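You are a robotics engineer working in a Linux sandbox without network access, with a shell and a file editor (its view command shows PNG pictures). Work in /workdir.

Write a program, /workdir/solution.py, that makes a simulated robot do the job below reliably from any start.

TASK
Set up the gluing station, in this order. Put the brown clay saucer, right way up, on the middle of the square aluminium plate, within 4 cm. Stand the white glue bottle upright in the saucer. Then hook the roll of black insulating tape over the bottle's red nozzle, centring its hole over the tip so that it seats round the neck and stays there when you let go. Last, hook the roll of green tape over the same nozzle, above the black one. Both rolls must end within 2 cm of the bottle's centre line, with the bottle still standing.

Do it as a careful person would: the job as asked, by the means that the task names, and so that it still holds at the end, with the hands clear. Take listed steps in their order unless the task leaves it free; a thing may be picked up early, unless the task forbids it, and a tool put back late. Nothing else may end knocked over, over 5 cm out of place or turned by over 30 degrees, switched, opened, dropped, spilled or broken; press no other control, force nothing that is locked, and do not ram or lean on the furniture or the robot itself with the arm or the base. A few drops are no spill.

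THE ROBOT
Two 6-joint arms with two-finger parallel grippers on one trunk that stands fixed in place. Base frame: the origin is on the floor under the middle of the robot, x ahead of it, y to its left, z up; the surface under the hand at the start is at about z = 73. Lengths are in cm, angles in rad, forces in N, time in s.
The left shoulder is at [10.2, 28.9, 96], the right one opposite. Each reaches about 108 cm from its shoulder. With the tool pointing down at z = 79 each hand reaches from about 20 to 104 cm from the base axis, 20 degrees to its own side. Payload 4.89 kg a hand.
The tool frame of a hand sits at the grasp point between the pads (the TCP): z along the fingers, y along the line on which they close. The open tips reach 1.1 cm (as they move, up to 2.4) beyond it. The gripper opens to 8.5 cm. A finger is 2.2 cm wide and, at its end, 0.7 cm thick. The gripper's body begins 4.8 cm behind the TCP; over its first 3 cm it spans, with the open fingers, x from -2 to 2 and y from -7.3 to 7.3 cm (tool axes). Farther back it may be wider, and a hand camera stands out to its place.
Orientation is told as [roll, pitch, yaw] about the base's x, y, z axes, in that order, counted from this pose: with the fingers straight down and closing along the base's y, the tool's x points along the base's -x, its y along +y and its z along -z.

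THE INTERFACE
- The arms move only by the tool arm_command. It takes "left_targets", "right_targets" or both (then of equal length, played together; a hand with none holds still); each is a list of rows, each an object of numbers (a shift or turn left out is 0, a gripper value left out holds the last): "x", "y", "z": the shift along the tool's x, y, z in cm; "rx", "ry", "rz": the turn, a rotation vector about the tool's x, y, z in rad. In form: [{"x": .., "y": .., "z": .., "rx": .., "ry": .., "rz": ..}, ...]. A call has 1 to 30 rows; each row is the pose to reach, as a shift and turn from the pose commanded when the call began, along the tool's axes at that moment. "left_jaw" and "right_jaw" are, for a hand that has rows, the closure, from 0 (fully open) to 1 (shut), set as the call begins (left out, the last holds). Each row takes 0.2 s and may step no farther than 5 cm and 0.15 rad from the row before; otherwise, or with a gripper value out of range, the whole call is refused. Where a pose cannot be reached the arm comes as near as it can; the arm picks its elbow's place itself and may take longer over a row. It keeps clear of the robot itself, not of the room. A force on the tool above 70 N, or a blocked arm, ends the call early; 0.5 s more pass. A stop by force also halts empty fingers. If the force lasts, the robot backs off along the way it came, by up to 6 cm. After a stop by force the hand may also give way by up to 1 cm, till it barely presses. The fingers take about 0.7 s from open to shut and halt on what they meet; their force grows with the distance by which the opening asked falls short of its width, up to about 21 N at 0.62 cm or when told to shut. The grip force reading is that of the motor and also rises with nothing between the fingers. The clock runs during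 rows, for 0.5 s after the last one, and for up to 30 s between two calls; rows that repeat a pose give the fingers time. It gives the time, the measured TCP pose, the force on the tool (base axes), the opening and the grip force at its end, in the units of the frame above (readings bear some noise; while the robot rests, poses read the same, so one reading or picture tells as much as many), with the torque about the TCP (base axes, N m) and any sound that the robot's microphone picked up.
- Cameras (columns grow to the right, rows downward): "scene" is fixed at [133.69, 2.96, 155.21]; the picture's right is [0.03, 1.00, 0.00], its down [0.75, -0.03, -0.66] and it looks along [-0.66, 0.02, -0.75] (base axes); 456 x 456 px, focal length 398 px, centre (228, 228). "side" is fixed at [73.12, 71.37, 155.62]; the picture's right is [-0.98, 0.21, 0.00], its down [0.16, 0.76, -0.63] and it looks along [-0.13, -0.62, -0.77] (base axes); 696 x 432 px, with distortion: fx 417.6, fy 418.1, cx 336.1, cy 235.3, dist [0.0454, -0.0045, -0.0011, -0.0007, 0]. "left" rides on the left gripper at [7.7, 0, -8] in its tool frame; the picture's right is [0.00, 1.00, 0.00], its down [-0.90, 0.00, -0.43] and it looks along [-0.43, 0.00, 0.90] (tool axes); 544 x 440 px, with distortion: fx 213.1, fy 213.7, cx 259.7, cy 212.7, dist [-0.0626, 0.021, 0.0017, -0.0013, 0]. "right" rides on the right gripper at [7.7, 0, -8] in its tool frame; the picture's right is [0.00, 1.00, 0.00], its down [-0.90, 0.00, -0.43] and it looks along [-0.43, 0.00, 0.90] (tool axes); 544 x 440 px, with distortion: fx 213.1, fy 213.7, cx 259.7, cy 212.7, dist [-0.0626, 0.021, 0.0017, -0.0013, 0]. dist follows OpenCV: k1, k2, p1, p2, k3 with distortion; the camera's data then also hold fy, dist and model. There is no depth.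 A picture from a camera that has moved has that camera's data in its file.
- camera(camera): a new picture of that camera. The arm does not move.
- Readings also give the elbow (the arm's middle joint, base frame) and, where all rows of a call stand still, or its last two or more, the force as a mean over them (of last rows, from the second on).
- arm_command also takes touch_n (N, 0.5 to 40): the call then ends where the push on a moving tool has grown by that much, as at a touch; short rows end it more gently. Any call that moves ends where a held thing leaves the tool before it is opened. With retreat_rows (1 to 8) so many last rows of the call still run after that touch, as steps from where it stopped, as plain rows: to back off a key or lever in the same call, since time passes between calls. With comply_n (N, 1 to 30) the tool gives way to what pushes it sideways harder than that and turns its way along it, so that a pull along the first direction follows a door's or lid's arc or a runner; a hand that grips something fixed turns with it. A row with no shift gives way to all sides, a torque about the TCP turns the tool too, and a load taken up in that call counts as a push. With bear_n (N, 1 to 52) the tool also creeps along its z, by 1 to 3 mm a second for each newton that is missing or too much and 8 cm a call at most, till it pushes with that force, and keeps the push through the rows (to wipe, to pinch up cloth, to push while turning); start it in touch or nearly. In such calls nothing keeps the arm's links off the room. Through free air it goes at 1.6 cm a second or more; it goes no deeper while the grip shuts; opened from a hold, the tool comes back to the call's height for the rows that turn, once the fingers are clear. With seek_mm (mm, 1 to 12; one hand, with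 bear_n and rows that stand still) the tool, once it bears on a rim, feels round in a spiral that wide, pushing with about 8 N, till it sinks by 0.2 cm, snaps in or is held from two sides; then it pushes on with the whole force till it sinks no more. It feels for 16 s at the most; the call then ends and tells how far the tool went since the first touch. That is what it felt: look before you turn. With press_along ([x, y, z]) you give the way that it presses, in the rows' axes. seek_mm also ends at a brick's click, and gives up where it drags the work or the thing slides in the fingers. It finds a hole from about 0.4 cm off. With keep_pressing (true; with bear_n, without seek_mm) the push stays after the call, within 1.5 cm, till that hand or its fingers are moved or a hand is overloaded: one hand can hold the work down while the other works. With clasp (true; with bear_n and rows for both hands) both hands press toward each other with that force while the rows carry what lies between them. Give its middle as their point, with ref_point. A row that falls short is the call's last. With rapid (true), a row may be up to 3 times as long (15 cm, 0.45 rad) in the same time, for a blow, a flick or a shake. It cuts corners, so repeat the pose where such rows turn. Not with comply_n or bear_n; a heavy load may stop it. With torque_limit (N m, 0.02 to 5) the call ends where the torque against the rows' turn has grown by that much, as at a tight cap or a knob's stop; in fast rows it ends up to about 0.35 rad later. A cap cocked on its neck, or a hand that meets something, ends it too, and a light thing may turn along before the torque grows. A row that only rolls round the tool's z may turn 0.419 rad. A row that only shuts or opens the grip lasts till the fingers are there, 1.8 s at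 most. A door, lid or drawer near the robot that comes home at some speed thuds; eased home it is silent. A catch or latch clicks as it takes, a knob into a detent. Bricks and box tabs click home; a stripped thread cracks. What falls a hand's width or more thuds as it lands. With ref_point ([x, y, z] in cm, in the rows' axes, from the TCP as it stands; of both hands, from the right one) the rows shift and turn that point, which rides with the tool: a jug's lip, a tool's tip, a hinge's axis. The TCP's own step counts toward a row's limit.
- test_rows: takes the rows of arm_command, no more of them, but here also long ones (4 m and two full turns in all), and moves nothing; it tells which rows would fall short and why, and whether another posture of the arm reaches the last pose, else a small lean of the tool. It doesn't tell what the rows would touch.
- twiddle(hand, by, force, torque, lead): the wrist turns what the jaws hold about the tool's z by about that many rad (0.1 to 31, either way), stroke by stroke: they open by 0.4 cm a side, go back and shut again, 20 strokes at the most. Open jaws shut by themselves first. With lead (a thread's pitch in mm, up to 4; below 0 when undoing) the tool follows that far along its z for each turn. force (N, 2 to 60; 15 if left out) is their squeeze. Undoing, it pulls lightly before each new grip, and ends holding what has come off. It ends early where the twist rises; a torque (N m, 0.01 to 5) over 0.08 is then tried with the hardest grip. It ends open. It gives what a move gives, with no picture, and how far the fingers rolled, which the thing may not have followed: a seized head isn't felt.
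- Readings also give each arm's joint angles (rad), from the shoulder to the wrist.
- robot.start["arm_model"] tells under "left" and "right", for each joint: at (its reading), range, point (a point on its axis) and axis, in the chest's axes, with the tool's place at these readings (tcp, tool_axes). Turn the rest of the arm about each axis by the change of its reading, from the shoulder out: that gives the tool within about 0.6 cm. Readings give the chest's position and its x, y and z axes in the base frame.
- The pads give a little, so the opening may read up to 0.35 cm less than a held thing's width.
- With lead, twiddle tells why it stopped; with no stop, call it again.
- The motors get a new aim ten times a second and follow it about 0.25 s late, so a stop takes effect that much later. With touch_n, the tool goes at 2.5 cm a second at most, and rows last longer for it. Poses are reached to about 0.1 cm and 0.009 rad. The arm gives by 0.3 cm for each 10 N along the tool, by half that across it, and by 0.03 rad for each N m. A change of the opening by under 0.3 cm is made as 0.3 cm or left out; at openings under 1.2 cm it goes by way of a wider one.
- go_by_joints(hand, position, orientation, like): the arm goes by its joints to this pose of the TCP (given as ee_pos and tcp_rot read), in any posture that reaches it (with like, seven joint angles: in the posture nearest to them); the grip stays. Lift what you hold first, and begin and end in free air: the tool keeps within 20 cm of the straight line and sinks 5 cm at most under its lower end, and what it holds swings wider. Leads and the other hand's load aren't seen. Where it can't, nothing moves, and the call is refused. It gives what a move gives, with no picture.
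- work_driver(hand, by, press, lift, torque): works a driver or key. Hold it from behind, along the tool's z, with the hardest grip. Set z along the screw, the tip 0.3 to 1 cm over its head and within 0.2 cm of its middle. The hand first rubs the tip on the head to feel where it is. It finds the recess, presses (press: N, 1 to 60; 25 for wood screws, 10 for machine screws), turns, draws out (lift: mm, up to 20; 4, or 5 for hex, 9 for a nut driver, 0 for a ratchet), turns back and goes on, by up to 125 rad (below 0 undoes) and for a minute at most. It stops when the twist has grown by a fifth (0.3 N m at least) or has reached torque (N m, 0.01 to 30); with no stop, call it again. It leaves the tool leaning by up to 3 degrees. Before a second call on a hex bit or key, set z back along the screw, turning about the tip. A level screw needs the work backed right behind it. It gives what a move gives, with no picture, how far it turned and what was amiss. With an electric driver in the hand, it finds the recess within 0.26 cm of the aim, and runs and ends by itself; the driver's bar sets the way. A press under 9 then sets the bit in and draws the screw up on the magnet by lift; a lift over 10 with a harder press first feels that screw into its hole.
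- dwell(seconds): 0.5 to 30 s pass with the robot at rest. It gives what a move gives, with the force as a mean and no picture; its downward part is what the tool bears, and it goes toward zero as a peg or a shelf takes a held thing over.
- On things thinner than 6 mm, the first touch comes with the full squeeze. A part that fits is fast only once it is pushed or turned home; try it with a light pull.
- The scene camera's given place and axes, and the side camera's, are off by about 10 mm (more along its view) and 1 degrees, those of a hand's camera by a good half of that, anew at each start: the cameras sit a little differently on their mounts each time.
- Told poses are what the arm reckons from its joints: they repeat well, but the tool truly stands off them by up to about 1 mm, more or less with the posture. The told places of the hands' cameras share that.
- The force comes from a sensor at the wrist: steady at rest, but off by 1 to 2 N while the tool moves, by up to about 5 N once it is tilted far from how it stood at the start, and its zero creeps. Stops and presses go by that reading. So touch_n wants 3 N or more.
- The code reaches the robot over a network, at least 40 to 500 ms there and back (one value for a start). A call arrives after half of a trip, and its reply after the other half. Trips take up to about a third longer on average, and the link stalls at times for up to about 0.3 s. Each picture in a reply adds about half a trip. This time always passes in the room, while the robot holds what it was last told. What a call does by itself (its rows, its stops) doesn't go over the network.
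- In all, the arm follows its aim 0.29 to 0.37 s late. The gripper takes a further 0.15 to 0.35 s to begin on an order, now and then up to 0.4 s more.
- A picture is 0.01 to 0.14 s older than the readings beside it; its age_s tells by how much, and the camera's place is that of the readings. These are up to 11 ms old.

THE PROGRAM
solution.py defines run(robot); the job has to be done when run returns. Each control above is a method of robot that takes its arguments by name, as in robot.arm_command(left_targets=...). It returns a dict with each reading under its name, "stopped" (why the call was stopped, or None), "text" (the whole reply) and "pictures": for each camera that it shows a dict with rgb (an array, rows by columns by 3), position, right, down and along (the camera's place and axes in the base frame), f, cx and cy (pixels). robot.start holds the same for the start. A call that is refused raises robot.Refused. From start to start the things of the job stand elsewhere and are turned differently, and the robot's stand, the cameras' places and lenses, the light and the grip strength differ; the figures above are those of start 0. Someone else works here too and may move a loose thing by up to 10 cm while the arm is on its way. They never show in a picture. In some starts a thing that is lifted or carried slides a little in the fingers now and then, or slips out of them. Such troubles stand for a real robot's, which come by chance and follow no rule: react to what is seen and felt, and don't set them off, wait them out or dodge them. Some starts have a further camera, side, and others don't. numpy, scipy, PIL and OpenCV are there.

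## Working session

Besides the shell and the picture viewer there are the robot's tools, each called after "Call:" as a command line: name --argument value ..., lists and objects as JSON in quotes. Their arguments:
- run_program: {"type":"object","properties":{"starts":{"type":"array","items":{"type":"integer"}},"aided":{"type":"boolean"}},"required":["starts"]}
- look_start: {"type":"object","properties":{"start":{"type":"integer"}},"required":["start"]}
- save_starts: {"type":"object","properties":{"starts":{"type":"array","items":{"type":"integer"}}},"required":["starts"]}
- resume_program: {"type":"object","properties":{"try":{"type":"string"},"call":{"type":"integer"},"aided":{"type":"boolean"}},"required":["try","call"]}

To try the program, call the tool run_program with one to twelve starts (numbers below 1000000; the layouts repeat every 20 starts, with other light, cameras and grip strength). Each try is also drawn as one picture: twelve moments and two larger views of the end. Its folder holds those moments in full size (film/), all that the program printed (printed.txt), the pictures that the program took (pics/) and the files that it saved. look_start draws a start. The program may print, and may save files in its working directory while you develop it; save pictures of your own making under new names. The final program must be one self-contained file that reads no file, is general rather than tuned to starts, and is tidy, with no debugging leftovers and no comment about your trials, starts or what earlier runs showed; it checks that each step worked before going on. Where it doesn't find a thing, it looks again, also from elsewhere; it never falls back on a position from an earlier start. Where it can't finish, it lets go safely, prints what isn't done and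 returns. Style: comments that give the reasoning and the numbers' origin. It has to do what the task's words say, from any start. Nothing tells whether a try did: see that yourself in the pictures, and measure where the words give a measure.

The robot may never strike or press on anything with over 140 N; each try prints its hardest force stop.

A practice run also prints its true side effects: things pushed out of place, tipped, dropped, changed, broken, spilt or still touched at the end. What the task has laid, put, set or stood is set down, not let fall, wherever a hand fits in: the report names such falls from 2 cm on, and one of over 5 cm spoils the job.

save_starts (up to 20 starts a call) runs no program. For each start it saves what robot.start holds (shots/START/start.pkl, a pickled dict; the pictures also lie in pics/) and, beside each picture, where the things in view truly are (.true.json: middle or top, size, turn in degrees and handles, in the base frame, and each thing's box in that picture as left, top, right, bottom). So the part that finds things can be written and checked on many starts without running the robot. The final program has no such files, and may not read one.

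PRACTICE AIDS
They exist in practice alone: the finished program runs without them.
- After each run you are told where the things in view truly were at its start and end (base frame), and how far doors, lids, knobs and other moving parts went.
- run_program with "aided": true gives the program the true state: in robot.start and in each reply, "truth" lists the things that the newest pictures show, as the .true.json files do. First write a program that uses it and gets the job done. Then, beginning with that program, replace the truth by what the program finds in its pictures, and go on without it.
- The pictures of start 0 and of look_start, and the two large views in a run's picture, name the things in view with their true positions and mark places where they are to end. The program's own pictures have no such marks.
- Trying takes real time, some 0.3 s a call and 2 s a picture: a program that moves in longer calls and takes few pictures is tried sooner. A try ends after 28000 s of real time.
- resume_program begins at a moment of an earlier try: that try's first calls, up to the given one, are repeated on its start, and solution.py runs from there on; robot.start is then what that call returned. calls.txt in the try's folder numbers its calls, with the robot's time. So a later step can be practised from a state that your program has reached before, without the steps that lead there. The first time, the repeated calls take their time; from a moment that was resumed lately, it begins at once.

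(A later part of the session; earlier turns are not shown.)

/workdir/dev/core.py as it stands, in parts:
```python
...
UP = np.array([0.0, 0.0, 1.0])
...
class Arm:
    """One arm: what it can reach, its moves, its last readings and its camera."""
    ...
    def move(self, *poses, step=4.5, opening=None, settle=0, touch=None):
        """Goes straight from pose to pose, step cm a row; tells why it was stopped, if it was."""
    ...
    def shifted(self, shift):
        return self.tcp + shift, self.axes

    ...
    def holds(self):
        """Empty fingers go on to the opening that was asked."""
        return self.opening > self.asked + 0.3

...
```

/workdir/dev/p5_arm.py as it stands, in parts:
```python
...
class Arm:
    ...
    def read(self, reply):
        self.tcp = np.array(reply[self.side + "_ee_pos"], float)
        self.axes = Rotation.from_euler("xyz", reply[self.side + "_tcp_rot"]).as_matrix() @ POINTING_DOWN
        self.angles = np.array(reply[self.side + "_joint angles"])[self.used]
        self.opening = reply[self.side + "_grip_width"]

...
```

Call:
run_program --starts '[41,47,40,46,49,55]' --aided true

```text
start 41: the program ran to its end; ended at 401 s after 185 calls; force stops 0; side effects: glue bottle tipped; glue bottle was dropped, not set down; picture: runs/010_start41/film.png
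truly, at the start (base frame, cm): clay saucer middle [70.0, 3.6, 74.2], turned -40.0 degrees; aluminium base plate top [94.1, 0.4, 74.3], turned 0.0 degrees; glue bottle middle [83.7, 22.0, 81.7], turned -121.0 degrees; plant saucer top [70.0, 3.6, 73.5], turned -40.0 degrees; insulating tape middle [80.1, 37.6, 73.9], turned 14.0 degrees; insulating tape middle [94.1, -42.0, 73.9], turned 174.0 degrees; adapter flange middle [64.1, -21.6, 74.0], turned 0.0 degrees; force sensor middle [70.1, -15.4, 75.5], turned 10.0 degrees; thumb nut middle [68.9, -22.6, 73.5], turned 0.0 degrees
truly, at the end (base frame, cm): clay saucer middle [94.3, 0.5, 75.5], turned -69.0 degrees; aluminium base plate top [94.1, 0.4, 74.3], turned 0.0 degrees; glue bottle middle [103.9, 27.8, 76.2], turned 164.0 degrees; plant saucer top [94.3, 0.5, 74.8], turned -69.0 degrees; insulating tape middle [80.1, 37.6, 73.9], turned 14.0 degrees; insulating tape middle [94.1, -42.0, 73.9], turned 174.0 degrees; short wooden stick middle [77.5, -39.7, 73.3], turned to 0.0 degrees (shut 0.0, open 100.0); short wooden stick middle [80.8, -44.8, 73.3], turned to 0.0 degrees (shut 0.0, open 100.0); adapter flange middle [64.1, -21.6, 74.0], turned 0.0 degrees; short wooden stick middle [84.0, -49.8, 73.3], turned -57.0 degrees; thumb nut middle [68.9, -22.6, 73.5], turned 0.0 degrees; short wooden stick middle [87.3, -54.8, 73.3], turned to -0.0 degrees (shut 0.0, open 100.0); force sensor middle [70.1, -15.4, 75.5], turned 10.0 degrees
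truly, parts that move: short wooden stick turns from 0 (shut) to 100 (open) degrees: 0 at the start, 0 to 0 on the way, 0 at the end; short wooden stick turns from 0 (shut) to 100 (open) degrees: 0 at the start, 0 to 0 on the way, 0 at the end; short wooden stick turns from 0 (shut) to 100 (open) degrees: -0 at the start, -0 to -0 on the way, -0 at the end; short wooden stick turns from 0 (shut) to 100 (open) degrees: -0 at the start, -0 to -0 on the way, -0 at the end; sensor case lid turns from 0 (shut) to 105 (open) degrees: -0 at the start, -0 to -0 on the way, -0 at the end
FORCED ('sau', 'way') 7 / 14 [83.4, 3.77, 80.11]
The saucer: it slipped out of the fingers.
The saucer: it has been moved.
FORCED ('glu', 'way') 10 / 12 [84.84, 10.9, 90.88]
The glue bottle: it slipped out of the fingers.
The glue bottle: there is no way to carry it.
The glue bottle: the arm fell short.
The glue bottle: it is out of reach.
The glue bottle: it is out of reach.
The glue bottle: it is out of reach.
The glue bottle: it is out of reach.
Stopped, as the glue bottle defeats every try. Not in place: glue bottle, black roll, green roll

start 47: the program ran to its end; ended at 593 s after 308 calls; force stops 0; side effects: black tape tipped; black tape was dropped, not set down; picture: runs/010_start47/film.png
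truly, at the start (base frame, cm): clay saucer middle [66.2, 26.2, 74.2], turned 7.0 degrees; aluminium base plate top [89.1, -4.6, 74.3], turned 0.0 degrees; glue bottle middle [94.0, 42.7, 81.7], turned -65.0 degrees; plant saucer top [66.2, 26.2, 73.5], turned 7.0 degrees; insulating tape middle [73.5, 41.2, 73.9], turned -44.0 degrees; insulating tape middle [68.2, -8.0, 73.9], turned -37.0 degrees; force sensor middle [65.1, -20.4, 75.5], turned 10.0 degrees
truly, at the end (base frame, cm): clay saucer middle [88.7, -5.1, 75.5], turned 10.0 degrees; aluminium base plate top [89.1, -4.6, 74.3], turned 0.0 degrees; glue bottle middle [88.5, -5.1, 83.5], turned -90.0 degrees; plant saucer top [88.7, -5.1, 74.8], turned 10.0 degrees; insulating tape middle [81.3, 3.6, 77.4], turned -26.0 degrees; insulating tape middle [68.2, -8.0, 73.9], turned -37.0 degrees; short wooden stick middle [72.5, -44.7, 73.3], turned to 0.0 degrees (shut 0.0, open 100.0); short wooden stick middle [75.8, -49.8, 73.3], turned to 0.0 degrees (shut 0.0, open 100.0); adapter flange middle [59.1, -26.6, 74.0], turned 0.0 degrees; thumb nut middle [63.9, -27.6, 73.5], turned 0.0 degrees; short wooden stick middle [79.0, -54.8, 73.3], turned -57.0 degrees; force sensor middle [65.1, -20.4, 75.5], turned 10.0 degrees; short wooden stick middle [82.3, -59.8, 73.3], turned to -0.0 degrees (shut 0.0, open 100.0)
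truly, parts that move: sensor case lid turns from 0 (shut) to 105 (open) degrees: -0 at the start, -0 to -0 on the way, -0 at the end; short wooden stick turns from 0 (shut) to 100 (open) degrees: 0 at the start, 0 to 0 on the way, 0 at the end; short wooden stick turns from 0 (shut) to 100 (open) degrees: 0 at the start, 0 to 0 on the way, 0 at the end; short wooden stick turns from 0 (shut) to 100 (open) degrees: 0 at the start, 0 to 0 on the way, 0 at the end; short wooden stick turns from 0 (shut) to 100 (open) degrees: -0 at the start, -0 to -0 on the way, -0 at the end; short wooden stick turns from 0 (shut) to 100 (open) degrees: -0 at the start, -0 to -0 on the way, -0 at the end; vice handle turns from 0 (shut) to 4368 (open) degrees: 708.4 at the start, 708.4 to 708.4 on the way, 708.4 at the end; vice jaw slides from 0 (shut) to 36 (open) mm: 5.9 at the start, 5.9 to 5.9 on the way, 5.9 at the end
FORCED ('sau', 'way') 9 / 20 [74.57, 8.7, 80.04]
The saucer: it slipped out of the fingers.
The saucer: it has been moved.
The saucer: it has been moved.
The saucer: it has been moved.
The saucer: it has been moved.
FORCED ('glu', 'way') 18 / 26 [83.91, 16.27, 90.95]
The glue bottle: it slipped out of the fingers.
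FORCED ('bla', 'hook') 4 / 9 [88.43, -4.57, 96.52]
The black roll: it slipped out of the fingers.
Stopped, as the black roll is not to be found. Not in place: black roll, green roll

start 40: the program ran to its end; ended at 603 s after 321 calls; force stops 0; side effects: black tape was dropped, not set down; spare insulating tape was dropped, not set down; picture: runs/010_start40/film.png
truly, at the start (base frame, cm): clay saucer middle [78.8, 23.0, 74.2], turned 7.0 degrees; aluminium base plate top [89.1, 0.4, 74.3], turned 0.0 degrees; glue bottle middle [63.3, 36.1, 81.7], turned -119.0 degrees; plant saucer top [78.8, 23.0, 73.5], turned 7.0 degrees; insulating tape middle [62.2, 46.0, 73.9], turned 106.0 degrees; insulating tape middle [75.3, -30.5, 73.9], turned 148.0 degrees; force sensor middle [65.1, -15.4, 75.5], turned 10.0 degrees; adapter flange middle [59.1, -21.6, 74.0], turned 0.0 degrees; thumb nut middle [63.9, -22.6, 73.5], turned 0.0 degrees
truly, at the end (base frame, cm): clay saucer middle [89.1, 0.4, 75.5], turned -29.0 degrees; aluminium base plate top [89.1, 0.4, 74.3], turned 0.0 degrees; glue bottle middle [89.0, 0.4, 83.5], turned -149.0 degrees; plant saucer top [89.1, 0.4, 74.8], turned -29.0 degrees; insulating tape middle [89.0, 0.4, 87.8], turned 75.0 degrees; insulating tape middle [89.0, 0.4, 89.7], turned 128.0 degrees; short wooden stick middle [72.5, -39.7, 73.3], turned to 0.0 degrees (shut 0.0, open 100.0); short wooden stick middle [75.8, -44.8, 73.3], turned to 0.0 degrees (shut 0.0, open 100.0); short wooden stick middle [79.0, -49.8, 73.3], turned -57.0 degrees; adapter flange middle [59.1, -21.6, 74.0], turned 0.0 degrees; thumb nut middle [63.9, -22.6, 73.5], turned 0.0 degrees; short wooden stick middle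 [82.3, -54.8, 73.3], turned to -0.0 degrees (shut 0.0, open 100.0); force sensor middle [65.1, -15.4, 75.5], turned 10.0 degrees; long wooden stick middle [93.5, -72.8, 98.2], turned to -0.0 degrees (shut 0.0, open 100.0); short wooden stick middle [85.5, -59.9, 73.3], turned to -0.0 degrees (shut 0.0, open 100.0); long wooden stick middle [93.5, -72.8, 92.6], turned to -0.0 degrees (shut 0.0, open 100.0)
truly, parts that move: sensor case lid turns from 0 (shut) to 105 (open) degrees: -0 at the start, -0 to -0 on the way, -0 at the end; short wooden stick turns from 0 (shut) to 100 (open) degrees: 0 at the start, 0 to 0 on the way, 0 at the end; short wooden stick turns from 0 (shut) to 100 (open) degrees: 0 at the start, 0 to 0 on the way, 0 at the end; short wooden stick turns from 0 (shut) to 100 (open) degrees: -0 at the start, -0 to -0 on the way, -0 at the end; short wooden stick turns from 0 (shut) to 100 (open) degrees: -0 at the start, -0 to -0 on the way, -0 at the end; vice handle turns from 0 (shut) to 4368 (open) degrees: 708.4 at the start, 708.4 to 708.4 on the way, 708.4 at the end; long wooden stick turns from 0 (shut) to 100 (open) degrees: -0 at the start, -0 to -0 on the way, -0 at the end; short wooden stick turns from 0 (shut) to 100 (open) degrees: 0 at the start, 0 to 0 on the way, 0 at the end
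FORCED ('sau', 'way') 8 / 16 [78.22, 5.71, 80.08]
The saucer: it slipped out of the fingers.
FORCED ('glu', 'way') 16 / 20 [65.54, 32.03, 90.93]
The glue bottle: it slipped out of the fingers.
FORCED ('bla', 'hook') 6 / 9 [88.57, 0.69, 96.72]
The black roll: it slipped out of the fingers.
The black roll: it slipped out of the fingers.
The black roll: it has been moved.
The green roll: it slipped out of the fingers.
The green roll: it slipped out of the fingers.
The green roll: it slipped out of the fingers.
FORCED ('gre', 'hook') 3 / 7 [88.73, 0.02, 96.58]
The green roll: it slipped out of the fingers.
The gluing station is set up.

start 46: the program ran to its end; ended at 629 s after 287 calls; force stops 0; side effects: none; picture: runs/010_start46/film.png
truly, at the start (base frame, cm): clay saucer middle [62.6, -5.0, 74.2], turned 3.0 degrees; aluminium base plate top [84.1, -4.6, 74.3], turned 0.0 degrees; glue bottle middle [59.5, 37.6, 81.7], turned -63.0 degrees; plant saucer top [62.6, -5.0, 73.5], turned 3.0 degrees; insulating tape middle [76.4, 40.4, 73.9], turned -122.0 degrees; insulating tape middle [83.0, -37.3, 73.9], turned 31.0 degrees; force sensor middle [60.1, -20.4, 75.5], turned 10.0 degrees; adapter flange middle [54.1, -26.6, 74.0], turned 0.0 degrees; thumb nut middle [58.9, -27.6, 73.5], turned 0.0 degrees
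truly, at the end (base frame, cm): clay saucer middle [84.0, -5.1, 75.5], turned 8.0 degrees; aluminium base plate top [84.1, -4.6, 74.3], turned 0.0 degrees; glue bottle middle [83.9, -5.1, 83.5], turned -118.0 degrees; plant saucer top [84.0, -5.1, 74.8], turned 8.0 degrees; insulating tape middle [84.0, -5.2, 87.8], turned -63.0 degrees; insulating tape middle [83.9, -5.3, 89.7], turned 59.0 degrees; short wooden stick middle [67.5, -44.7, 73.3], turned to 0.0 degrees (shut 0.0, open 100.0); short wooden stick middle [70.8, -49.8, 73.3], turned to 0.0 degrees (shut 0.0, open 100.0); short wooden stick middle [74.0, -54.8, 73.3], turned -57.0 degrees; thumb nut middle [58.9, -27.6, 73.5], turned 0.0 degrees; adapter flange middle [54.1, -26.6, 74.0], turned 0.0 degrees; short wooden stick middle [77.3, -59.8, 73.3], turned to -0.0 degrees (shut 0.0, open 100.0); force sensor middle [60.1, -20.4, 75.5], turned 10.0 degrees; short wooden stick middle [80.5, -64.9, 73.3], turned to -0.0 degrees (shut 0.0, open 100.0); long wooden stick middle [88.5, -77.8, 92.6], turned to -0.0 degrees (shut 0.0, open 100.0)
truly, parts that move: sensor case lid turns from 0 (shut) to 105 (open) degrees: -0 at the start, -0 to -0 on the way, -0 at the end; short wooden stick turns from 0 (shut) to 100 (open) degrees: 0 at the start, 0 to 0 on the way, 0 at the end; short wooden stick turns from 0 (shut) to 100 (open) degrees: 0 at the start, 0 to 0 on the way, 0 at the end; short wooden stick turns from 0 (shut) to 100 (open) degrees: -0 at the start, -0 to -0 on the way, -0 at the end; short wooden stick turns from 0 (shut) to 100 (open) degrees: -0 at the start, -0 to -0 on the way, -0 at the end; short wooden stick turns from 0 (shut) to 100 (open) degrees: 0 at the start, 0 to 0 on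 the way, 0 at the end; vice jaw slides from 0 (shut) to 36 (open) mm: 5.9 at the start, 5.9 to 5.9 on the way, 5.9 at the end; vice handle turns from 0 (shut) to 4368 (open) degrees: 708.4 at the start, 708.4 to 708.4 on the way, 708.4 at the end
FORCED ('sau', 'way') 4 / 14 [69.02, -0.68, 80.08]
The saucer: it slipped out of the fingers.
The saucer: the grasp did not take.
FORCED ('glu', 'way') 21 / 24 [74.17, 8.04, 90.92]
The glue bottle: it slipped out of the fingers.
The glue bottle: it slipped out of the fingers.
FORCED ('bla', 'hook') 7 / 9 [83.5, -4.75, 96.58]
The black roll: it slipped out of the fingers.
The green roll: it slipped out of the fingers.
FORCED ('gre', 'hook') 4 / 5 [83.55, -5.54, 96.65]
The green roll: it slipped out of the fingers.
The gluing station is set up.

start 49: the program ran to its end; ended at 474 s after 215 calls; force stops 0; side effects: glue bottle tipped; glue bottle was dropped, not set down; picture: runs/010_start49/film.png
truly, at the start (base frame, cm): clay saucer middle [63.2, 10.3, 74.2], turned -42.0 degrees; aluminium base plate top [89.1, 0.4, 74.3], turned 0.0 degrees; glue bottle middle [75.9, 37.3, 81.7], turned 98.0 degrees; plant saucer top [63.2, 10.3, 73.5], turned -42.0 degrees; insulating tape middle [69.6, 54.5, 73.9], turned 143.0 degrees; insulating tape middle [76.3, -23.2, 73.9], turned -75.0 degrees; force sensor middle [65.1, -15.4, 75.5], turned 10.0 degrees; adapter flange middle [59.1, -21.6, 74.0], turned 0.0 degrees
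truly, at the end (base frame, cm): clay saucer middle [88.7, 0.2, 75.5], turned -87.0 degrees; aluminium base plate top [89.1, 0.4, 74.3], turned 0.0 degrees; glue bottle middle [67.9, 10.1, 75.1], turned 2.0 degrees; plant saucer top [88.7, 0.2, 74.8], turned -87.0 degrees; insulating tape middle [69.6, 54.5, 73.9], turned 143.0 degrees; insulating tape middle [76.3, -23.2, 73.9], turned -75.0 degrees; short wooden stick middle [72.5, -39.7, 73.3], turned to 0.0 degrees (shut 0.0, open 100.0); short wooden stick middle [75.8, -44.8, 73.3], turned to 0.0 degrees (shut 0.0, open 100.0); short wooden stick middle [79.0, -49.8, 73.3], turned -57.0 degrees; adapter flange middle [59.1, -21.6, 74.0], turned 0.0 degrees; thumb nut middle [63.9, -22.6, 73.5], turned 0.0 degrees; short wooden stick middle [82.3, -54.8, 73.3], turned to -0.0 degrees (shut 0.0, open 100.0); force sensor middle [65.1, -15.4, 75.5], turned 10.0 degrees; long wooden stick middle [93.5, -72.8, 98.2], turned to -0.0 degrees (shut 0.0, open 100.0); short wooden stick middle [85.5, -59.9, 73.3], turned to -0.0 degrees (shut 0.0, open 100.0); long wooden stick middle [93.5, -72.8, 92.6], turned to -0.0 degrees (shut 0.0, open 100.0)
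truly, parts that move: sensor case lid turns from 0 (shut) to 105 (open) degrees: -0 at the start, -0 to -0 on the way, -0 at the end; short wooden stick turns from 0 (shut) to 100 (open) degrees: 0 at the start, 0 to 0 on the way, 0 at the end; short wooden stick turns from 0 (shut) to 100 (open) degrees: 0 at the start, 0 to 0 on the way, 0 at the end; short wooden stick turns from 0 (shut) to 100 (open) degrees: -0 at the start, -0 to -0 on the way, -0 at the end; short wooden stick turns from 0 (shut) to 100 (open) degrees: -0 at the start, -0 to -0 on the way, -0 at the end; vice handle turns from 0 (shut) to 4368 (open) degrees: 708.4 at the start, 708.4 to 708.4 on the way, 708.4 at the end; short wooden stick turns from 0 (shut) to 100 (open) degrees: 0 at the start, 0 to 0 on the way, 0 at the end; long wooden stick turns from 0 (shut) to 100 (open) degrees: -0 at the start, -0 to -0 on the way, -0 at the end
FORCED ('sau', 'way') 4 / 16 [68.83, 7.59, 79.97]
The saucer: it slipped out of the fingers.
FORCED ('glu', 'way') 15 / 20 [78.61, 15.82, 90.95]
The glue bottle: it slipped out of the fingers.
The glue bottle: the fingers met something on the way in.
The glue bottle: the grasp did not take.
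The glue bottle: the grasp did not take.
The glue bottle: the grasp did not take.
The glue bottle: the grasp did not take.
The glue bottle: the grasp did not take.
The glue bottle: the grasp did not take.
Stopped, as the glue bottle defeats every try. Not in place: glue bottle, black roll, green roll

start 55: the program ran to its end; ended at 263 s after 116 calls; force stops 0; side effects: glue bottle tipped; glue bottle was dropped, not set down; picture: runs/010_start55/film.png
truly, at the start (base frame, cm): clay saucer middle [69.5, 15.1, 74.2], turned 91.0 degrees; aluminium base plate top [94.1, 0.4, 74.3], turned 0.0 degrees; glue bottle middle [67.1, 27.9, 81.7], turned -68.0 degrees; plant saucer top [69.5, 15.1, 73.5], turned 91.0 degrees; insulating tape middle [66.0, 46.6, 73.9], turned 69.0 degrees; insulating tape middle [76.9, -29.6, 73.9], turned -113.0 degrees; force sensor middle [70.1, -15.4, 75.5], turned 10.0 degrees; adapter flange middle [64.1, -21.6, 74.0], turned 0.0 degrees; thumb nut middle [68.9, -22.6, 73.5], turned 0.0 degrees
truly, at the end (base frame, cm): clay saucer middle [94.5, 0.0, 75.5], turned 123.0 degrees; aluminium base plate top [94.1, 0.4, 74.3], turned 0.0 degrees; glue bottle middle [88.6, 19.7, 75.5], turned -138.0 degrees; plant saucer top [94.5, 0.0, 74.8], turned 123.0 degrees; insulating tape middle [66.0, 46.6, 73.9], turned 69.0 degrees; insulating tape middle [76.9, -29.6, 73.9], turned -113.0 degrees; sensor case lid middle [118.8, 36.5, 86.0], turned to -0.0 degrees (shut 0.0, open 105.0); sensor case middle [119.0, 36.6, 78.2], turned 37.0 degrees; short wooden stick middle [77.5, -39.7, 73.3], turned to 0.0 degrees (shut 0.0, open 100.0); short wooden stick middle [80.8, -44.8, 73.3], turned to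 0.0 degrees (shut 0.0, open 100.0); adapter flange middle [64.1, -21.6, 74.0], turned 0.0 degrees; short wooden stick middle [84.0, -49.8, 73.3], turned -57.0 degrees; thumb nut middle [68.9, -22.6, 73.5], turned 0.0 degrees; short wooden stick middle [87.3, -54.8, 73.3], turned to -0.0 degrees (shut 0.0, open 100.0); force sensor middle [70.1, -15.4, 75.5], turned 10.0 degrees
truly, parts that move: short wooden stick turns from 0 (shut) to 100 (open) degrees: 0 at the start, 0 to 0 on the way, 0 at the end; short wooden stick turns from 0 (shut) to 100 (open) degrees: 0 at the start, 0 to 0 on the way, 0 at the end; short wooden stick turns from 0 (shut) to 100 (open) degrees: -0 at the start, -0 to -0 on the way, -0 at the end; short wooden stick turns from 0 (shut) to 100 (open) degrees: -0 at the start, -0 to -0 on the way, -0 at the end; sensor case lid turns from 0 (shut) to 105 (open) degrees: -0 at the start, -0 to -0 on the way, -0 at the end
FORCED ('sau', 'way') 6 / 16 [78.05, 5.06, 80.01]
The saucer: it slipped out of the fingers.
FORCED ('glu', 'way') 12 / 18 [79.29, 15.19, 90.91]
The glue bottle: it slipped out of the fingers.
The glue bottle: the fingers met something on the way in.
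The glue bottle: the grasp did not take.
The glue bottle: the arm fell short.
The glue bottle: the arm fell short.
The glue bottle: the arm fell short.
The glue bottle: the arm fell short.
The glue bottle: the arm fell short.
The glue bottle: the arm fell short.
Stopped, as the glue bottle defeats every try. Not in place: glue bottle, black roll, green roll
```

```bash
cd /workdir/runs; cat > ../dev/show.py <<'E'
import sys,re
d,pat=sys.argv[1:3]; b,a=int(sys.argv[3]),int(sys.argv[4])
L=[l for l in open(f'/workdir/runs/{d}/out.txt').read().split('\n') if not re.match(r'#\d+ pic \S+ \S* *$',l)]
keep=set()
for i,l in enumerate(L):
    if re.search(pat,l): keep|=set(range(max(0,i-b),min(len(L),i+a+1)))
last=-2
for i in sorted(keep):
    if i!=last+1: print('...')
    print(re.sub(r'<?_spy_\w+|<attempt|<work|<find','',L[i])[:165]); last=i
E
python3 ../dev/show.py 010_start40 'FORCED..\(.bla|green roll: it slipped' 4 32 | head -150
```

```text
...
#199 t380.4 r bring n15 [76.16, -29.27, 87.26] w5.21 Fz3.6 stopped in row 5 (right hand): t ins(75.5, -30.7, 73.9)t0
#200 t382.7 r set_opening<let_go n5 [76.2, -29.24, 87.22] w7.53 Fz3.8  
#201 t384.9 r set_opening<let_go n5 [76.2, -29.24, 87.22] w8.53 Fz3.5  
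#202 t386.5 r let_go n4 [76.14, -29.27, 91.77] w8.53 Fz3.4  
The green roll: it slipped out of the fingers.
#203 t388.6 r travel<go_above<look_over n6 [76.66, -28.99, 98.32] w8.53 Fz3.7  
#205 t390.2 dwell 
    watch green roll [ 75.4  -30.72  73.  ]
#207 t392.8 r inspect<look_over n7 [61.88, -18.7, 98.34] w8.53 Fz3.7  
#209 t395.5 r inspect<look_over n8 [66.48, -43.82, 98.33] w8.53 Fz4.1  
    fit_pose guess [ 75.5 -30.8  75. ] -> [ 75.5  -30.75  74.28] [-0.13  0.02  0.99] tilt 8 score 0.67 time 0.2
    choose right [29. 44. 47. 44.] bearing 9
#211 t399.9 r travel<come_in n10 [75.05, -30.96, 85.97] w8.53 Fz4.4  
    watch green roll [ 75.43 -30.69  73.  ]
#213 t402.1 r come_in n5 [74.94, -31.0, 79.93] w8.53 Fz4.0  
    watch green roll [ 75.39 -30.7   73.  ]
#215 t405.2 r come_in n8 [74.92, -30.94, 75.46] w8.53 Fz4.7  
    watch green roll [ 75.39 -30.67  73.  ]
#217 t407.8 r set_opening<grip<bring n5 [74.92, -30.94, 75.47] w5.99 Fz4.5  
#218 t410.6 r bring n15 [75.94, -29.84, 87.31] w5.21 Fz3.6 stopped in row 5 (right hand): t ins(75.1, -31.5, 73.9)t0
#219 t412.7 r set_opening<let_go n5 [75.96, -29.83, 87.29] w7.48 Fz3.9  
#220 t414.9 r set_opening<let_go n5 [75.96, -29.83, 87.29] w8.48 Fz3.8  
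#221 t416.6 r let_go n4 [75.92, -29.85, 91.8] w8.48 Fz3.2  
The green roll: it slipped out of the fingers.
#222 t418.6 r travel<go_above<look_over n6 [76.43, -29.58, 98.28] w8.48 Fz3.4  
#224 t420.2 dwell 
    watch green roll [ 74.99 -31.56  73.  ]
#226 t422.6 r inspect<look_over n6 [61.62, -19.24, 98.32] w8.48 Fz3.5  
#228 t425.4 r inspect<look_over n8 [66.24, -44.31, 98.23] w8.48 Fz3.8  
    fit_pose guess [ 75.  -31.5  75. ] -> [ 75.07 -31.54  74.28] [-0.1 -0.   1. ] tilt 6 score 0.66 time 0.2
    choose right [29. 44. 47. 44.] bearing 9
#230 t429.7 r travel<come_in n10 [74.54, -31.77, 85.92] w8.48 Fz4.9  
    watch green roll [ 74.99 -31.51  73.  ]
#232 t431.7 r come_in n4 [74.54, -31.76, 79.94] w8.48 Fz4.3  
    watch green roll [ 75.02 -31.53  73.  ]
#234 t434.9 r come_in n8 [74.55, -31.79, 75.42] w8.48 Fz4.0  
    watch green roll [ 74.99 -31.51  73.  ]
#236 t437.7 r set_opening<grip<bring n5 [74.55, -31.79, 75.44] w6.08 Fz3.7  
#237 t440.5 r bring n15 [75.03, -31.15, 87.3] w5.24 Fz3.8 stopped in row 4 (right hand): t 
#238 t442.8 r set_opening<let_go n5 [75.03, -31.19, 87.3] w7.56 Fz3.6  
#239 t445.0 r set_opening<let_go n5 [75.03, -31.19, 87.3] w8.53 Fz3.3  
#240 t446.6 r let_go n4 [75.03, -31.19, 91.79] w8.53 Fz3.4  
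The green roll: it slipped out of the fingers.
#241 t448.7 r travel<go_above<look_over n6 [75.47, -30.86, 98.3] w8.53 Fz4.3  
#243 t450.2 dwell 
    watch green roll [ 75.05 -31.55  73.  ]
#245 t452.6 r inspect<look_over n6 [60.89, -20.36, 98.33] w8.53 Fz3.9  
#247 t455.4 r inspect<look_over n8 [64.99, -45.44, 98.23] w8.53 Fz3.5  
    fit_pose guess [ 75.  -31.5  75. ] -> [ 75.19 -31.55  74.28] [-0.16 -0.01  0.99] tilt 9 score 0.7 time 0.2
    choose right [19. 45. 47. 44.] bearing 9
#249 t460.7 r travel<come_in n10 [74.65, -31.76, 86.17] w8.53 Fz4.3  
#250 t464.1 r come_in n4 [74.68, -31.79, 80.25] w8.53 Fz4.4  
#251 t466.9 r come_in n8 [74.69, -31.66, 75.79] w8.53 Fz4.3  
#252 t469.4 r set_opening<grip<set_right n5 [74.68, -31.66, 75.79] w6.16 Fz4.7  
#253 t473.1 r set_right n12 [80.6, -8.61, 78.78] w6.13 Fz1.8  ins(80.6, -8.7, 76.8)t15
#254 t475.4 r raise_to<lower n16 [80.68, -8.59, 77.93] w6.13 Fz2.2 stopped in row 8 (right hand): t ins(89.0, 0.4, 87.8)t0 ins(80.7, -8.7, 75.9)t13
#255 t477.7 r set_opening<let_go n5 [80.68, -8.58, 77.94] w7.48 Fz2.3  ins(80.6, -8.6, 75.2)t0
#256 t479.9 r set_opening<let_go n5 [80.68, -8.58, 77.94] w8.48 Fz2.4  
#257 t481.5 r let_go n4 [80.64, -8.59, 82.45] w8.48 Fz1.6  
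#258 t484.6 r travel<go_above<look_over n11 [80.77, -8.46, 98.32] w8.48 Fz3.6  
    watch green roll [80.46 -8.66 74.3 ]
    choose right [64. 44. 47. 44.] bearing 24
#260 t487.7 r travel<come_in n9 [80.26, -9.15, 87.24] w8.48 Fz3.1  
    watch green roll [80.48 -8.64 74.3 ]
#262 t489.9 r come_in n5 [80.26, -9.08, 81.18] w8.48 Fz3.0  
    watch green roll [80.44 -8.62 74.3 ]
#264 t493.0 r come_in n8 [80.16, -9.09, 76.74] w8.48 Fz3.4  
    watch green roll [80.46 -8.6  74.3 ]
#266 t495.6 r set_opening<grip<bring n5 [80.16, -9.09, 76.77] w6.08 Fz4.1  
#267 t498.4 r bring n8 [80.44, -8.85, 87.33] w6.08 Fz2.9  ins(80.9, -8.4, 85.8)t0
FORCED ('gre', 'hook') 3 / 7 [88.73, 0.02, 96.58]
#271 t503.0 r hook<bring n7 [88.73, 0.02, 96.58] w7.48 Fz3.3 the held thing left the tool (fo ins(83.7, -5.3, 76.8)t36
#272 t506.2 r bring n11 [80.25, -9.05, 98.01] w5.21 Fz2.5  ins(89.0, 0.4, 87.8)t0
#273 t508.4 r set_opening<let_go n5 [80.25, -9.05, 98.01] w7.48 Fz2.5  
#274 t510.7 r set_opening<let_go n5 [80.25, -9.05, 98.01] w8.48 Fz2.7  
The green roll: it slipped out of the fingers.
#275 t512.9 r travel<go_above<look_over n7 [80.44, -8.61, 98.37] w8.48 Fz2.9  
#277 t514.5 dwell 
    watch green roll [83.38 -5.55 74.3 ]
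#279 t517.1 r inspect<look_over n7 [63.63, -2.23, 98.38] w8.48 Fz2.7  
#281 t519.9 r inspect<look_over n8 [74.12, -25.39, 98.19] w8.48 Fz3.2  
    fit_pose guess [83.8 -5.2 77. ] -> [83.63 -5.42 76.99] [-0.4  -0.36  0.84] tilt 33 score 0.69 time 0.2
#283 t523.9 r travel<go_above<look_over n9 [83.63, -5.41, 98.41] w8.48 Fz3.4  
    watch green roll None
#285 t526.3 r inspect<look_over n6 [66.69, 0.63, 98.38] w8.48 Fz2.9  
#287 t529.1 r inspect<look_over n8 [77.57, -22.36, 98.52] w8.48 Fz3.4  
    fit_pose guess [83.8 -5.5 77. ] -> [83.6  -5.43 77.05] [-0.37 -0.35  0.86] tilt 31 score 0.7 time 0.2
    choose right [215. -30.  47.  44.] bearing 25
#289 t537.8 r travel<come_in n30 [82.54, -6.07, 88.51] w8.48 Fz2.2  
#290 t541.3 r come_in n5 [82.57, -6.18, 82.51] w8.48 Fz2.3  
#291 t544.1 r come_in n8 [82.61, -6.23, 77.92] w8.48 Fz2.9  
#292 t546.6 r set_opening<grip<set_right n5 [82.6, -6.23, 77.95] w6.24 Fz3.1  
#293 t549.2 r set_right n6 [80.14, -8.85, 81.32] w6.24 Fz-0.7  ins(80.7, -8.4, 79.6)t8
#294 t550.4 r raise_to<set_down n2 [80.14, -8.8, 78.7] w6.24 Fz0.0  ins(80.7, -8.4, 77.0)t8
#295 t553.3 r raise_to<lower n18 [80.16, -8.79, 77.36] w6.24 Fz0.5 stopped in row 11 (right hand):  ins(80.7, -8.4, 75.7)t8
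#296 t555.5 r set_opening<let_go n5 [80.16, -8.79, 77.36] w7.53 Fz0.6  ins(80.7, -8.6, 75.2)t0
#297 t557.7 r set_opening<let_go n5 [80.16, -8.79, 77.36] w8.53 Fz0.6  ins(89.0, 0.4, 87.8)t0
#298 t559.4 r let_go n4 [80.16, -8.81, 81.91] w8.53 Fz-0.2  
#299 t566.2 r travel<go_above<look_over n30 [80.77, -8.43, 98.24] w8.53 Fz3.2  
    watch green roll [80.55 -8.66 74.3 ]
    choose right [64. 44. 47. 44.] bearing 24
#301 t569.3 r travel<come_in n9 [80.33, -9.14, 87.19] w8.53 Fz2.5  
    watch green roll [80.57 -8.66 74.3 ]
#303 t571.3 r come_in n4 [80.32, -9.15, 81.23] w8.53 Fz2.7  
    watch green roll [80.59 -8.65 74.3 ]
#305 t574.5 r come_in n8 [80.36, -9.09, 76.77] w8.53 Fz2.8  
    watch green roll [80.56 -8.64 74.3 ]
#307 t577.3 r set_opening<grip<bring n5 [80.36, -9.1, 76.78] w6.13 Fz2.7  
```

```bash
cd /workdir/runs; grep -hE "grip<|stopped in row . .*: t |FORCED|w5.2|slipped" 010_start40/out.txt | grep -v lower | sed -E 's/<?_spy_\w+|<attempt|<work//g' | cut -c1-150; echo; grep -hE "grip<|bring n|FORCED|slipped|take" 010_start46/out.txt | grep -v lower | sed -E 's/<?_spy_\w+|<attempt|<work//g'| cut -c1-150; sed -n 197,201p 010_start40/calls.txt | cut -c1-300
```

```text
#22 t45.4 l set_opening<grip<bring n5 [71.34, 23.63, 76.37] w0.49 Fz0.0  cla(78.7, 23.1, 74.3)t1
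FORCED ('sau', 'way') 8 / 16 [78.22, 5.71, 80.08]
The saucer: it slipped out of the fingers.
#46 t91.7 l set_opening<grip<bring n5 [74.26, 8.11, 77.87] w0.73 Fz-1.4  
#62 t121.9 l set_opening<grip<bring n5 [62.52, 36.61, 87.95] w2.92 Fz-1.8  
FORCED ('glu', 'way') 16 / 20 [65.54, 32.03, 90.93]
The glue bottle: it slipped out of the fingers.
#88 t168.8 l set_opening<grip<bring n5 [62.86, 37.06, 88.04] w2.92 Fz-1.3  
#107 t204.8 l set_opening<grip<bring n5 [61.72, 46.19, 75.43] w6.21 Fz-1.9  
FORCED ('bla', 'hook') 6 / 9 [88.57, 0.69, 96.72]
#113 t220.2 l bring n22 [61.84, 46.16, 98.22] w5.24 Fz-2.6  
The black roll: it slipped out of the fingers.
#142 t277.3 l set_opening<grip<set_right n5 [83.04, 9.24, 77.89] w6.05 Fz-1.7  
The black roll: it slipped out of the fingers.
#176 t337.6 l set_opening<grip<bring n5 [83.14, 11.2, 76.71] w6.21 Fz-1.8  
#198 t377.6 r set_opening<grip<bring n5 [74.7, -30.73, 75.43] w6.21 Fz5.0  
#199 t380.4 r bring n15 [76.16, -29.27, 87.26] w5.21 Fz3.6 stopped in row 5 (right hand): t ins(75.5, -30.7, 73.9)t0
The green roll: it slipped out of the fingers.
#217 t407.8 r set_opening<grip<bring n5 [74.92, -30.94, 75.47] w5.99 Fz4.5  
#218 t410.6 r bring n15 [75.94, -29.84, 87.31] w5.21 Fz3.6 stopped in row 5 (right hand): t ins(75.1, -31.5, 73.9)t0
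The green roll: it slipped out of the fingers.
#236 t437.7 r set_opening<grip<bring n5 [74.55, -31.79, 75.44] w6.08 Fz3.7  
#237 t440.5 r bring n15 [75.03, -31.15, 87.3] w5.24 Fz3.8 stopped in row 4 (right hand): t 
The green roll: it slipped out of the fingers.
#252 t469.4 r set_opening<grip<set_right n5 [74.68, -31.66, 75.79] w6.16 Fz4.7  
#266 t495.6 r set_opening<grip<bring n5 [80.16, -9.09, 76.77] w6.08 Fz4.1  
FORCED ('gre', 'hook') 3 / 7 [88.73, 0.02, 96.58]
#272 t506.2 r bring n11 [80.25, -9.05, 98.01] w5.21 Fz2.5  ins(89.0, 0.4, 87.8)t0
The green roll: it slipped out of the fingers.
#292 t546.6 r set_opening<grip<set_right n5 [82.6, -6.23, 77.95] w6.24 Fz3.1  
#307 t577.3 r set_opening<grip<bring n5 [80.36, -9.1, 76.78] w6.13 Fz2.7  

#23 t53.4 l set_opening<grip<bring n5 [56.83, -0.3, 76.4] w0.52 Fz2.8  cla(62.3, -5.2, 74.3)t1
FORCED ('sau', 'way') 4 / 14 [69.02, -0.68, 80.08]
The saucer: it slipped out of the fingers.
#47 t104.7 l set_opening<grip<bring n5 [61.68, -1.6, 76.83] w0.0 Fz0.3  
The saucer: the grasp did not take.
#69 t144.1 l set_opening<grip<bring n5 [55.95, 3.82, 76.35] w0.52 Fz-0.2  cla(60.7, -1.8, 74.3)t1
#85 t178.4 l set_opening<grip<bring n5 [58.73, 38.02, 88.0] w2.92 Fz1.0  
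FORCED ('glu', 'way') 21 / 24 [74.17, 8.04, 90.92]
The glue bottle: it slipped out of the fingers.
#110 t244.8 l set_opening<grip<set_right n5 [65.63, 9.68, 78.06] w3.35 Fz0.3  glu(71.4, 8.3, 76.4)t90
#132 t302.4 l set_opening<grip<set_right n5 [70.09, 8.46, 78.09] w3.28 Fz1.0  glu(75.6, 7.4, 76.4)t90
The glue bottle: it slipped out of the fingers.
#161 t372.5 l set_opening<grip<set_right n5 [59.02, 12.34, 76.21] w3.0 Fz0.6  
#178 t409.8 l set_opening<grip<bring n5 [76.78, 5.07, 89.29] w2.92 Fz0.2  
#181 t415.8 l put_bottle<bring n11 [83.38, -4.54, 92.81] w2.92 Fz-2.5  glu(83.9, -5.2, 86.6)t0
#199 t450.1 l set_opening<grip<bring n5 [76.58, 40.9, 75.49] w6.08 Fz-0.1  
FORCED ('bla', 'hook') 7 / 9 [83.5, -4.75, 96.58]
#204 t461.3 l hook<bring n9 [83.5, -4.75, 96.58] w7.52 Fz0.3 the held thing left the tool (fo ins(84.0, -5.2, 87.8)t5
The black roll: it slipped out of the fingers.
#241 t539.6 r set_opening<grip<bring n5 [82.43, -37.49, 75.36] w6.12 Fz0.3  
The green roll: it slipped out of the fingers.
#262 t579.3 r set_opening<grip<bring n5 [78.16, -25.35, 75.5] w6.04 Fz2.8  
FORCED ('gre', 'hook') 4 / 5 [83.55, -5.54, 96.65]
#267 t589.6 r hook<bring n5 [83.55, -5.54, 96.65] w7.56 Fz0.2 the held thing left the tool (fo ins(83.9, -5.3, 89.7)t5
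The green roll: it slipped out of the fingers.
197 375.0 s camera
198 377.6 s arm_command
199 380.4 s arm_command
200 382.7 s arm_command
201 384.9 s arm_command
```

```bash
cd /workdir; python3 dev/show.py 010_start46 '#241' 3 8; cp solution.py dev/sol_dev.py; cat dev/core.py > solution.py; cat >> solution.py <<'E'
def run(robot):
    import pickle
    D=pickle.load(open('/workdir/runs/010_start40/log.pkl','rb'))
    class R: start=dict(D['start'],**{k:v for k,v in robot.start.items()}); arm_command=robot.arm_command; camera=robot.camera
    a=Arm(R,'right'); a.asked=5.2
    def show(tag):
        r=robot.arm_command(right_targets=[{}])
        print(tag,r['right_ee_pos'],r['right_grip_width'],r['right_grasp_force'],[(t['centre'],t['tilt']) for t in r['truth'] if t['name']=='insulating tape'])
    show('start')
    for k in range(3):
        print(a.move(a.shifted(UP*11.8),settle=2)); show('up')
        if not a.holds(): break
        print(a.move(a.shifted(-UP*11.8),step=2,settle=2)); show('down')
E
```

```text
...
    watch green roll [ 82.9  -37.31  73.  ]
#239 t536.5 r come_in n8 [82.43, -37.48, 75.37] w8.53 Fz0.1  
    watch green roll [ 82.89 -37.29  73.  ]
#241 t539.6 r set_opening<grip<bring n5 [82.43, -37.49, 75.36] w6.12 Fz0.3  
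#242 t545.5 r bring n17 [77.17, -21.45, 92.41] w5.24 Fz0.2 stopped in row 13 (right hand):  ins(78.6, -25.0, 73.9)t0
#243 t547.9 r set_opening<let_go n5 [77.18, -21.44, 92.42] w7.52 Fz0.1  
#244 t550.4 r set_opening<let_go n5 [77.18, -21.44, 92.42] w8.53 Fz0.0  
#245 t552.1 r let_go n4 [77.17, -21.43, 96.91] w8.53 Fz-0.7  
The green roll: it slipped out of the fingers.
#246 t554.1 r travel<go_above<look_over n5 [77.57, -21.11, 98.27] w8.53 Fz0.0  
#248 t556.1 dwell 
    watch green roll [ 78.54 -25.08  73.  ]
```

Call:
resume_program --try "010_start40" --call 198 --aided true

```text
start 40: the program ran to its end; ended at 381 s after 3 calls; force stops 0; side effects: none; picture: runs/011_start40/film.png
truly, at the start (base frame, cm): clay saucer middle [78.8, 23.0, 74.2], turned 7.0 degrees; aluminium base plate top [89.1, 0.4, 74.3], turned 0.0 degrees; glue bottle middle [63.3, 36.1, 81.7], turned -119.0 degrees; plant saucer top [78.8, 23.0, 73.5], turned 7.0 degrees; insulating tape middle [62.2, 46.0, 73.9], turned 106.0 degrees; insulating tape middle [75.3, -30.5, 73.9], turned 148.0 degrees; force sensor middle [65.1, -15.4, 75.5], turned 10.0 degrees; adapter flange middle [59.1, -21.6, 74.0], turned 0.0 degrees; thumb nut middle [63.9, -22.6, 73.5], turned 0.0 degrees
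truly, at the end (base frame, cm): clay saucer middle [89.1, 0.4, 75.5], turned -29.0 degrees; aluminium base plate top [89.1, 0.4, 74.3], turned 0.0 degrees; glue bottle middle [89.0, 0.4, 83.5], turned -149.0 degrees; plant saucer top [89.1, 0.4, 74.8], turned -29.0 degrees; insulating tape middle [89.0, 0.4, 87.8], turned 75.0 degrees; insulating tape middle [76.1, -31.1, 73.9], turned 133.0 degrees; short wooden stick middle [72.5, -39.7, 73.3], turned to 0.0 degrees (shut 0.0, open 100.0); thumb nut middle [63.9, -22.6, 73.5], turned 0.0 degrees; short wooden stick middle [75.8, -44.8, 73.3], turned to 0.0 degrees (shut 0.0, open 100.0); force sensor middle [65.1, -15.4, 75.5], turned 10.0 degrees; adapter flange middle [59.1, -21.6, 74.0], turned 0.0 degrees; short wooden stick middle [79.0, -49.8, 73.3], turned -57.0 degrees; short wooden stick middle [82.3, -54.8, 73.3], turned to -0.0 degrees (shut 0.0, open 100.0); short wooden stick middle [85.5, -59.9, 73.3], turned to -0.0 degrees (shut 0.0, open 100.0); sheet of paper middle [112.2, -28.3, 73.0], its own corners [[101.2, -42.1, 73.0], [122.8, -42.4, 73.0], [123.2, -14.5, 73.0], [101.6, -14.2, 73.0]], 100% lying open; sheet of paper middle [113.4, -27.9, 73.1], its own corners [[103.5, -42.5, 73.1], [125.0, -41.2, 73.0], [123.3, -13.3, 73.1], [101.8, -14.6, 73.0]], 100% lying open
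truly, parts that move: sensor case lid turns from 0 (shut) to 105 (open) degrees: -0 at the start, -0 to -0 on the way, -0 at the end; short wooden stick turns from 0 (shut) to 100 (open) degrees: 0 at the start, 0 to 0 on the way, 0 at the end; short wooden stick turns from 0 (shut) to 100 (open) degrees: 0 at the start, 0 to 0 on the way, 0 at the end; short wooden stick turns from 0 (shut) to 100 (open) degrees: -0 at the start, -0 to -0 on the way, -0 at the end; short wooden stick turns from 0 (shut) to 100 (open) degrees: -0 at the start, -0 to -0 on the way, -0 at the end; vice handle turns from 0 (shut) to 4368 (open) degrees: 708.4 at the start, 708.4 to 708.4 on the way, 708.4 at the end
start [74.7, -30.75, 75.46] 6.21 30.4 [([89.0, 0.4, 87.8], 0), ([75.3, -30.4, 73.9], 0)]
stopped in row 5 (right hand): the held thing left the tool; the commanded pose is now the measured one
up [74.75, -30.75, 87.18] 5.24 0.1 [([89.0, 0.4, 87.8], 0), ([76.1, -31.1, 73.9], 0)]
```

```bash
cd /workdir; cat dev/core.py > solution.py; cat >> solution.py <<'E'
def run(robot):
    import pickle
    D=pickle.load(open('/workdir/runs/010_start40/log.pkl','rb'))
    class R: start=dict(D['start'],**{k:v for k,v in robot.start.items()}); arm_command=robot.arm_command; camera=robot.camera
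    a=Arm(R,'right'); a.asked=5.2
    def show(tag):
        r=robot.arm_command(right_targets=[{}])
        print(tag,r['time'],r['right_ee_pos'],r['right_grip_width'],r['right_grasp_force'],[(t['centre'],t['tilt']) for t in r['truth'] if t['name']=='insulating tape'][-1:])
    show('start')
    for k in range(4):
        print(a.move(a.shifted(UP*3),step=1,settle=0),end=' '); show('up')
        if not a.holds(): return
    for k in range(2):
        print(a.move(a.shifted(-UP*11.9),step=2,settle=2),end=' '); show('down')
        print(a.move(a.shifted(UP*11.9),settle=2),end=' '); show('up')
        if not a.holds(): break
E
```

```text
(no output)
```

Call:
resume_program --try "010_start40" --call 198 --aided true

```text
start 40: the program ran to its end; ended at 401 s after 17 calls; force stops 0; side effects: spare insulating tape is still touched; picture: runs/012_start40/film.png
truly, at the start (base frame, cm): clay saucer middle [78.8, 23.0, 74.2], turned 7.0 degrees; aluminium base plate top [89.1, 0.4, 74.3], turned 0.0 degrees; glue bottle middle [63.3, 36.1, 81.7], turned -119.0 degrees; plant saucer top [78.8, 23.0, 73.5], turned 7.0 degrees; insulating tape middle [62.2, 46.0, 73.9], turned 106.0 degrees; insulating tape middle [75.3, -30.5, 73.9], turned 148.0 degrees; force sensor middle [65.1, -15.4, 75.5], turned 10.0 degrees; adapter flange middle [59.1, -21.6, 74.0], turned 0.0 degrees; thumb nut middle [63.9, -22.6, 73.5], turned 0.0 degrees
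truly, at the end (base frame, cm): clay saucer middle [89.1, 0.4, 75.5], turned -29.0 degrees; aluminium base plate top [89.1, 0.4, 74.3], turned 0.0 degrees; glue bottle middle [89.0, 0.4, 83.5], turned -149.0 degrees; plant saucer top [89.1, 0.4, 74.8], turned -29.0 degrees; insulating tape middle [89.0, 0.4, 87.8], turned 75.0 degrees; insulating tape middle [75.4, -30.5, 85.9], turned 148.0 degrees; short wooden stick middle [72.5, -39.7, 73.3], turned to 0.0 degrees (shut 0.0, open 100.0); thumb nut middle [63.9, -22.6, 73.5], turned 0.0 degrees; short wooden stick middle [75.8, -44.8, 73.3], turned to 0.0 degrees (shut 0.0, open 100.0); force sensor middle [65.1, -15.4, 75.5], turned 10.0 degrees; adapter flange middle [59.1, -21.6, 74.0], turned 0.0 degrees; short wooden stick middle [79.0, -49.8, 73.3], turned -57.0 degrees; short wooden stick middle [82.3, -54.8, 73.3], turned to -0.0 degrees (shut 0.0, open 100.0); short wooden stick middle [85.5, -59.9, 73.3], turned to -0.0 degrees (shut 0.0, open 100.0); sheet of paper middle [112.2, -28.3, 73.0], its own corners [[101.2, -42.1, 73.0], [122.8, -42.4, 73.0], [123.2, -14.5, 73.0], [101.6, -14.2, 73.0]], 100% lying open; sheet of paper middle [113.4, -27.9, 73.1], its own corners [[103.5, -42.5, 73.1], [125.0, -41.2, 73.0], [123.3, -13.3, 73.1], [101.8, -14.6, 73.0]], 100% lying open
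truly, parts that move: short wooden stick turns from 0 (shut) to 100 (open) degrees: 0 at the start, 0 to 0 on the way, 0 at the end; short wooden stick turns from 0 (shut) to 100 (open) degrees: 0 at the start, 0 to 0 on the way, 0 at the end; short wooden stick turns from 0 (shut) to 100 (open) degrees: -0 at the start, -0 to -0 on the way, -0 at the end; short wooden stick turns from 0 (shut) to 100 (open) degrees: -0 at the start, -0 to -0 on the way, -0 at the end
start 378.6 [74.7, -30.75, 75.46] 6.21 30.4 [([75.3, -30.4, 73.9], 0)]
None up 381.1 [74.72, -30.75, 78.43] 6.21 30.8 [([75.3, -30.4, 76.9], 0)]
None up 383.6 [74.75, -30.75, 81.42] 6.21 30.8 [([75.3, -30.4, 79.9], 0)]
None up 386.1 [74.75, -30.74, 84.43] 6.21 30.6 [([75.3, -30.4, 82.9], 0)]
None up 388.5 [74.79, -30.75, 87.44] 6.21 30.9 [([75.3, -30.4, 86.0], 0)]
None down 392.0 [74.69, -30.76, 75.51] 6.21 30.7 [([75.3, -30.5, 74.0], 0)]
None up 394.9 [74.77, -30.78, 87.43] 6.21 30.5 [([75.3, -30.5, 85.9], 0)]
None down 398.3 [74.77, -30.78, 75.52] 6.21 31.4 [([75.3, -30.5, 74.0], 0)]
None up 401.2 [74.79, -30.78, 87.44] 6.21 30.9 [([75.4, -30.5, 85.9], 0)]
```

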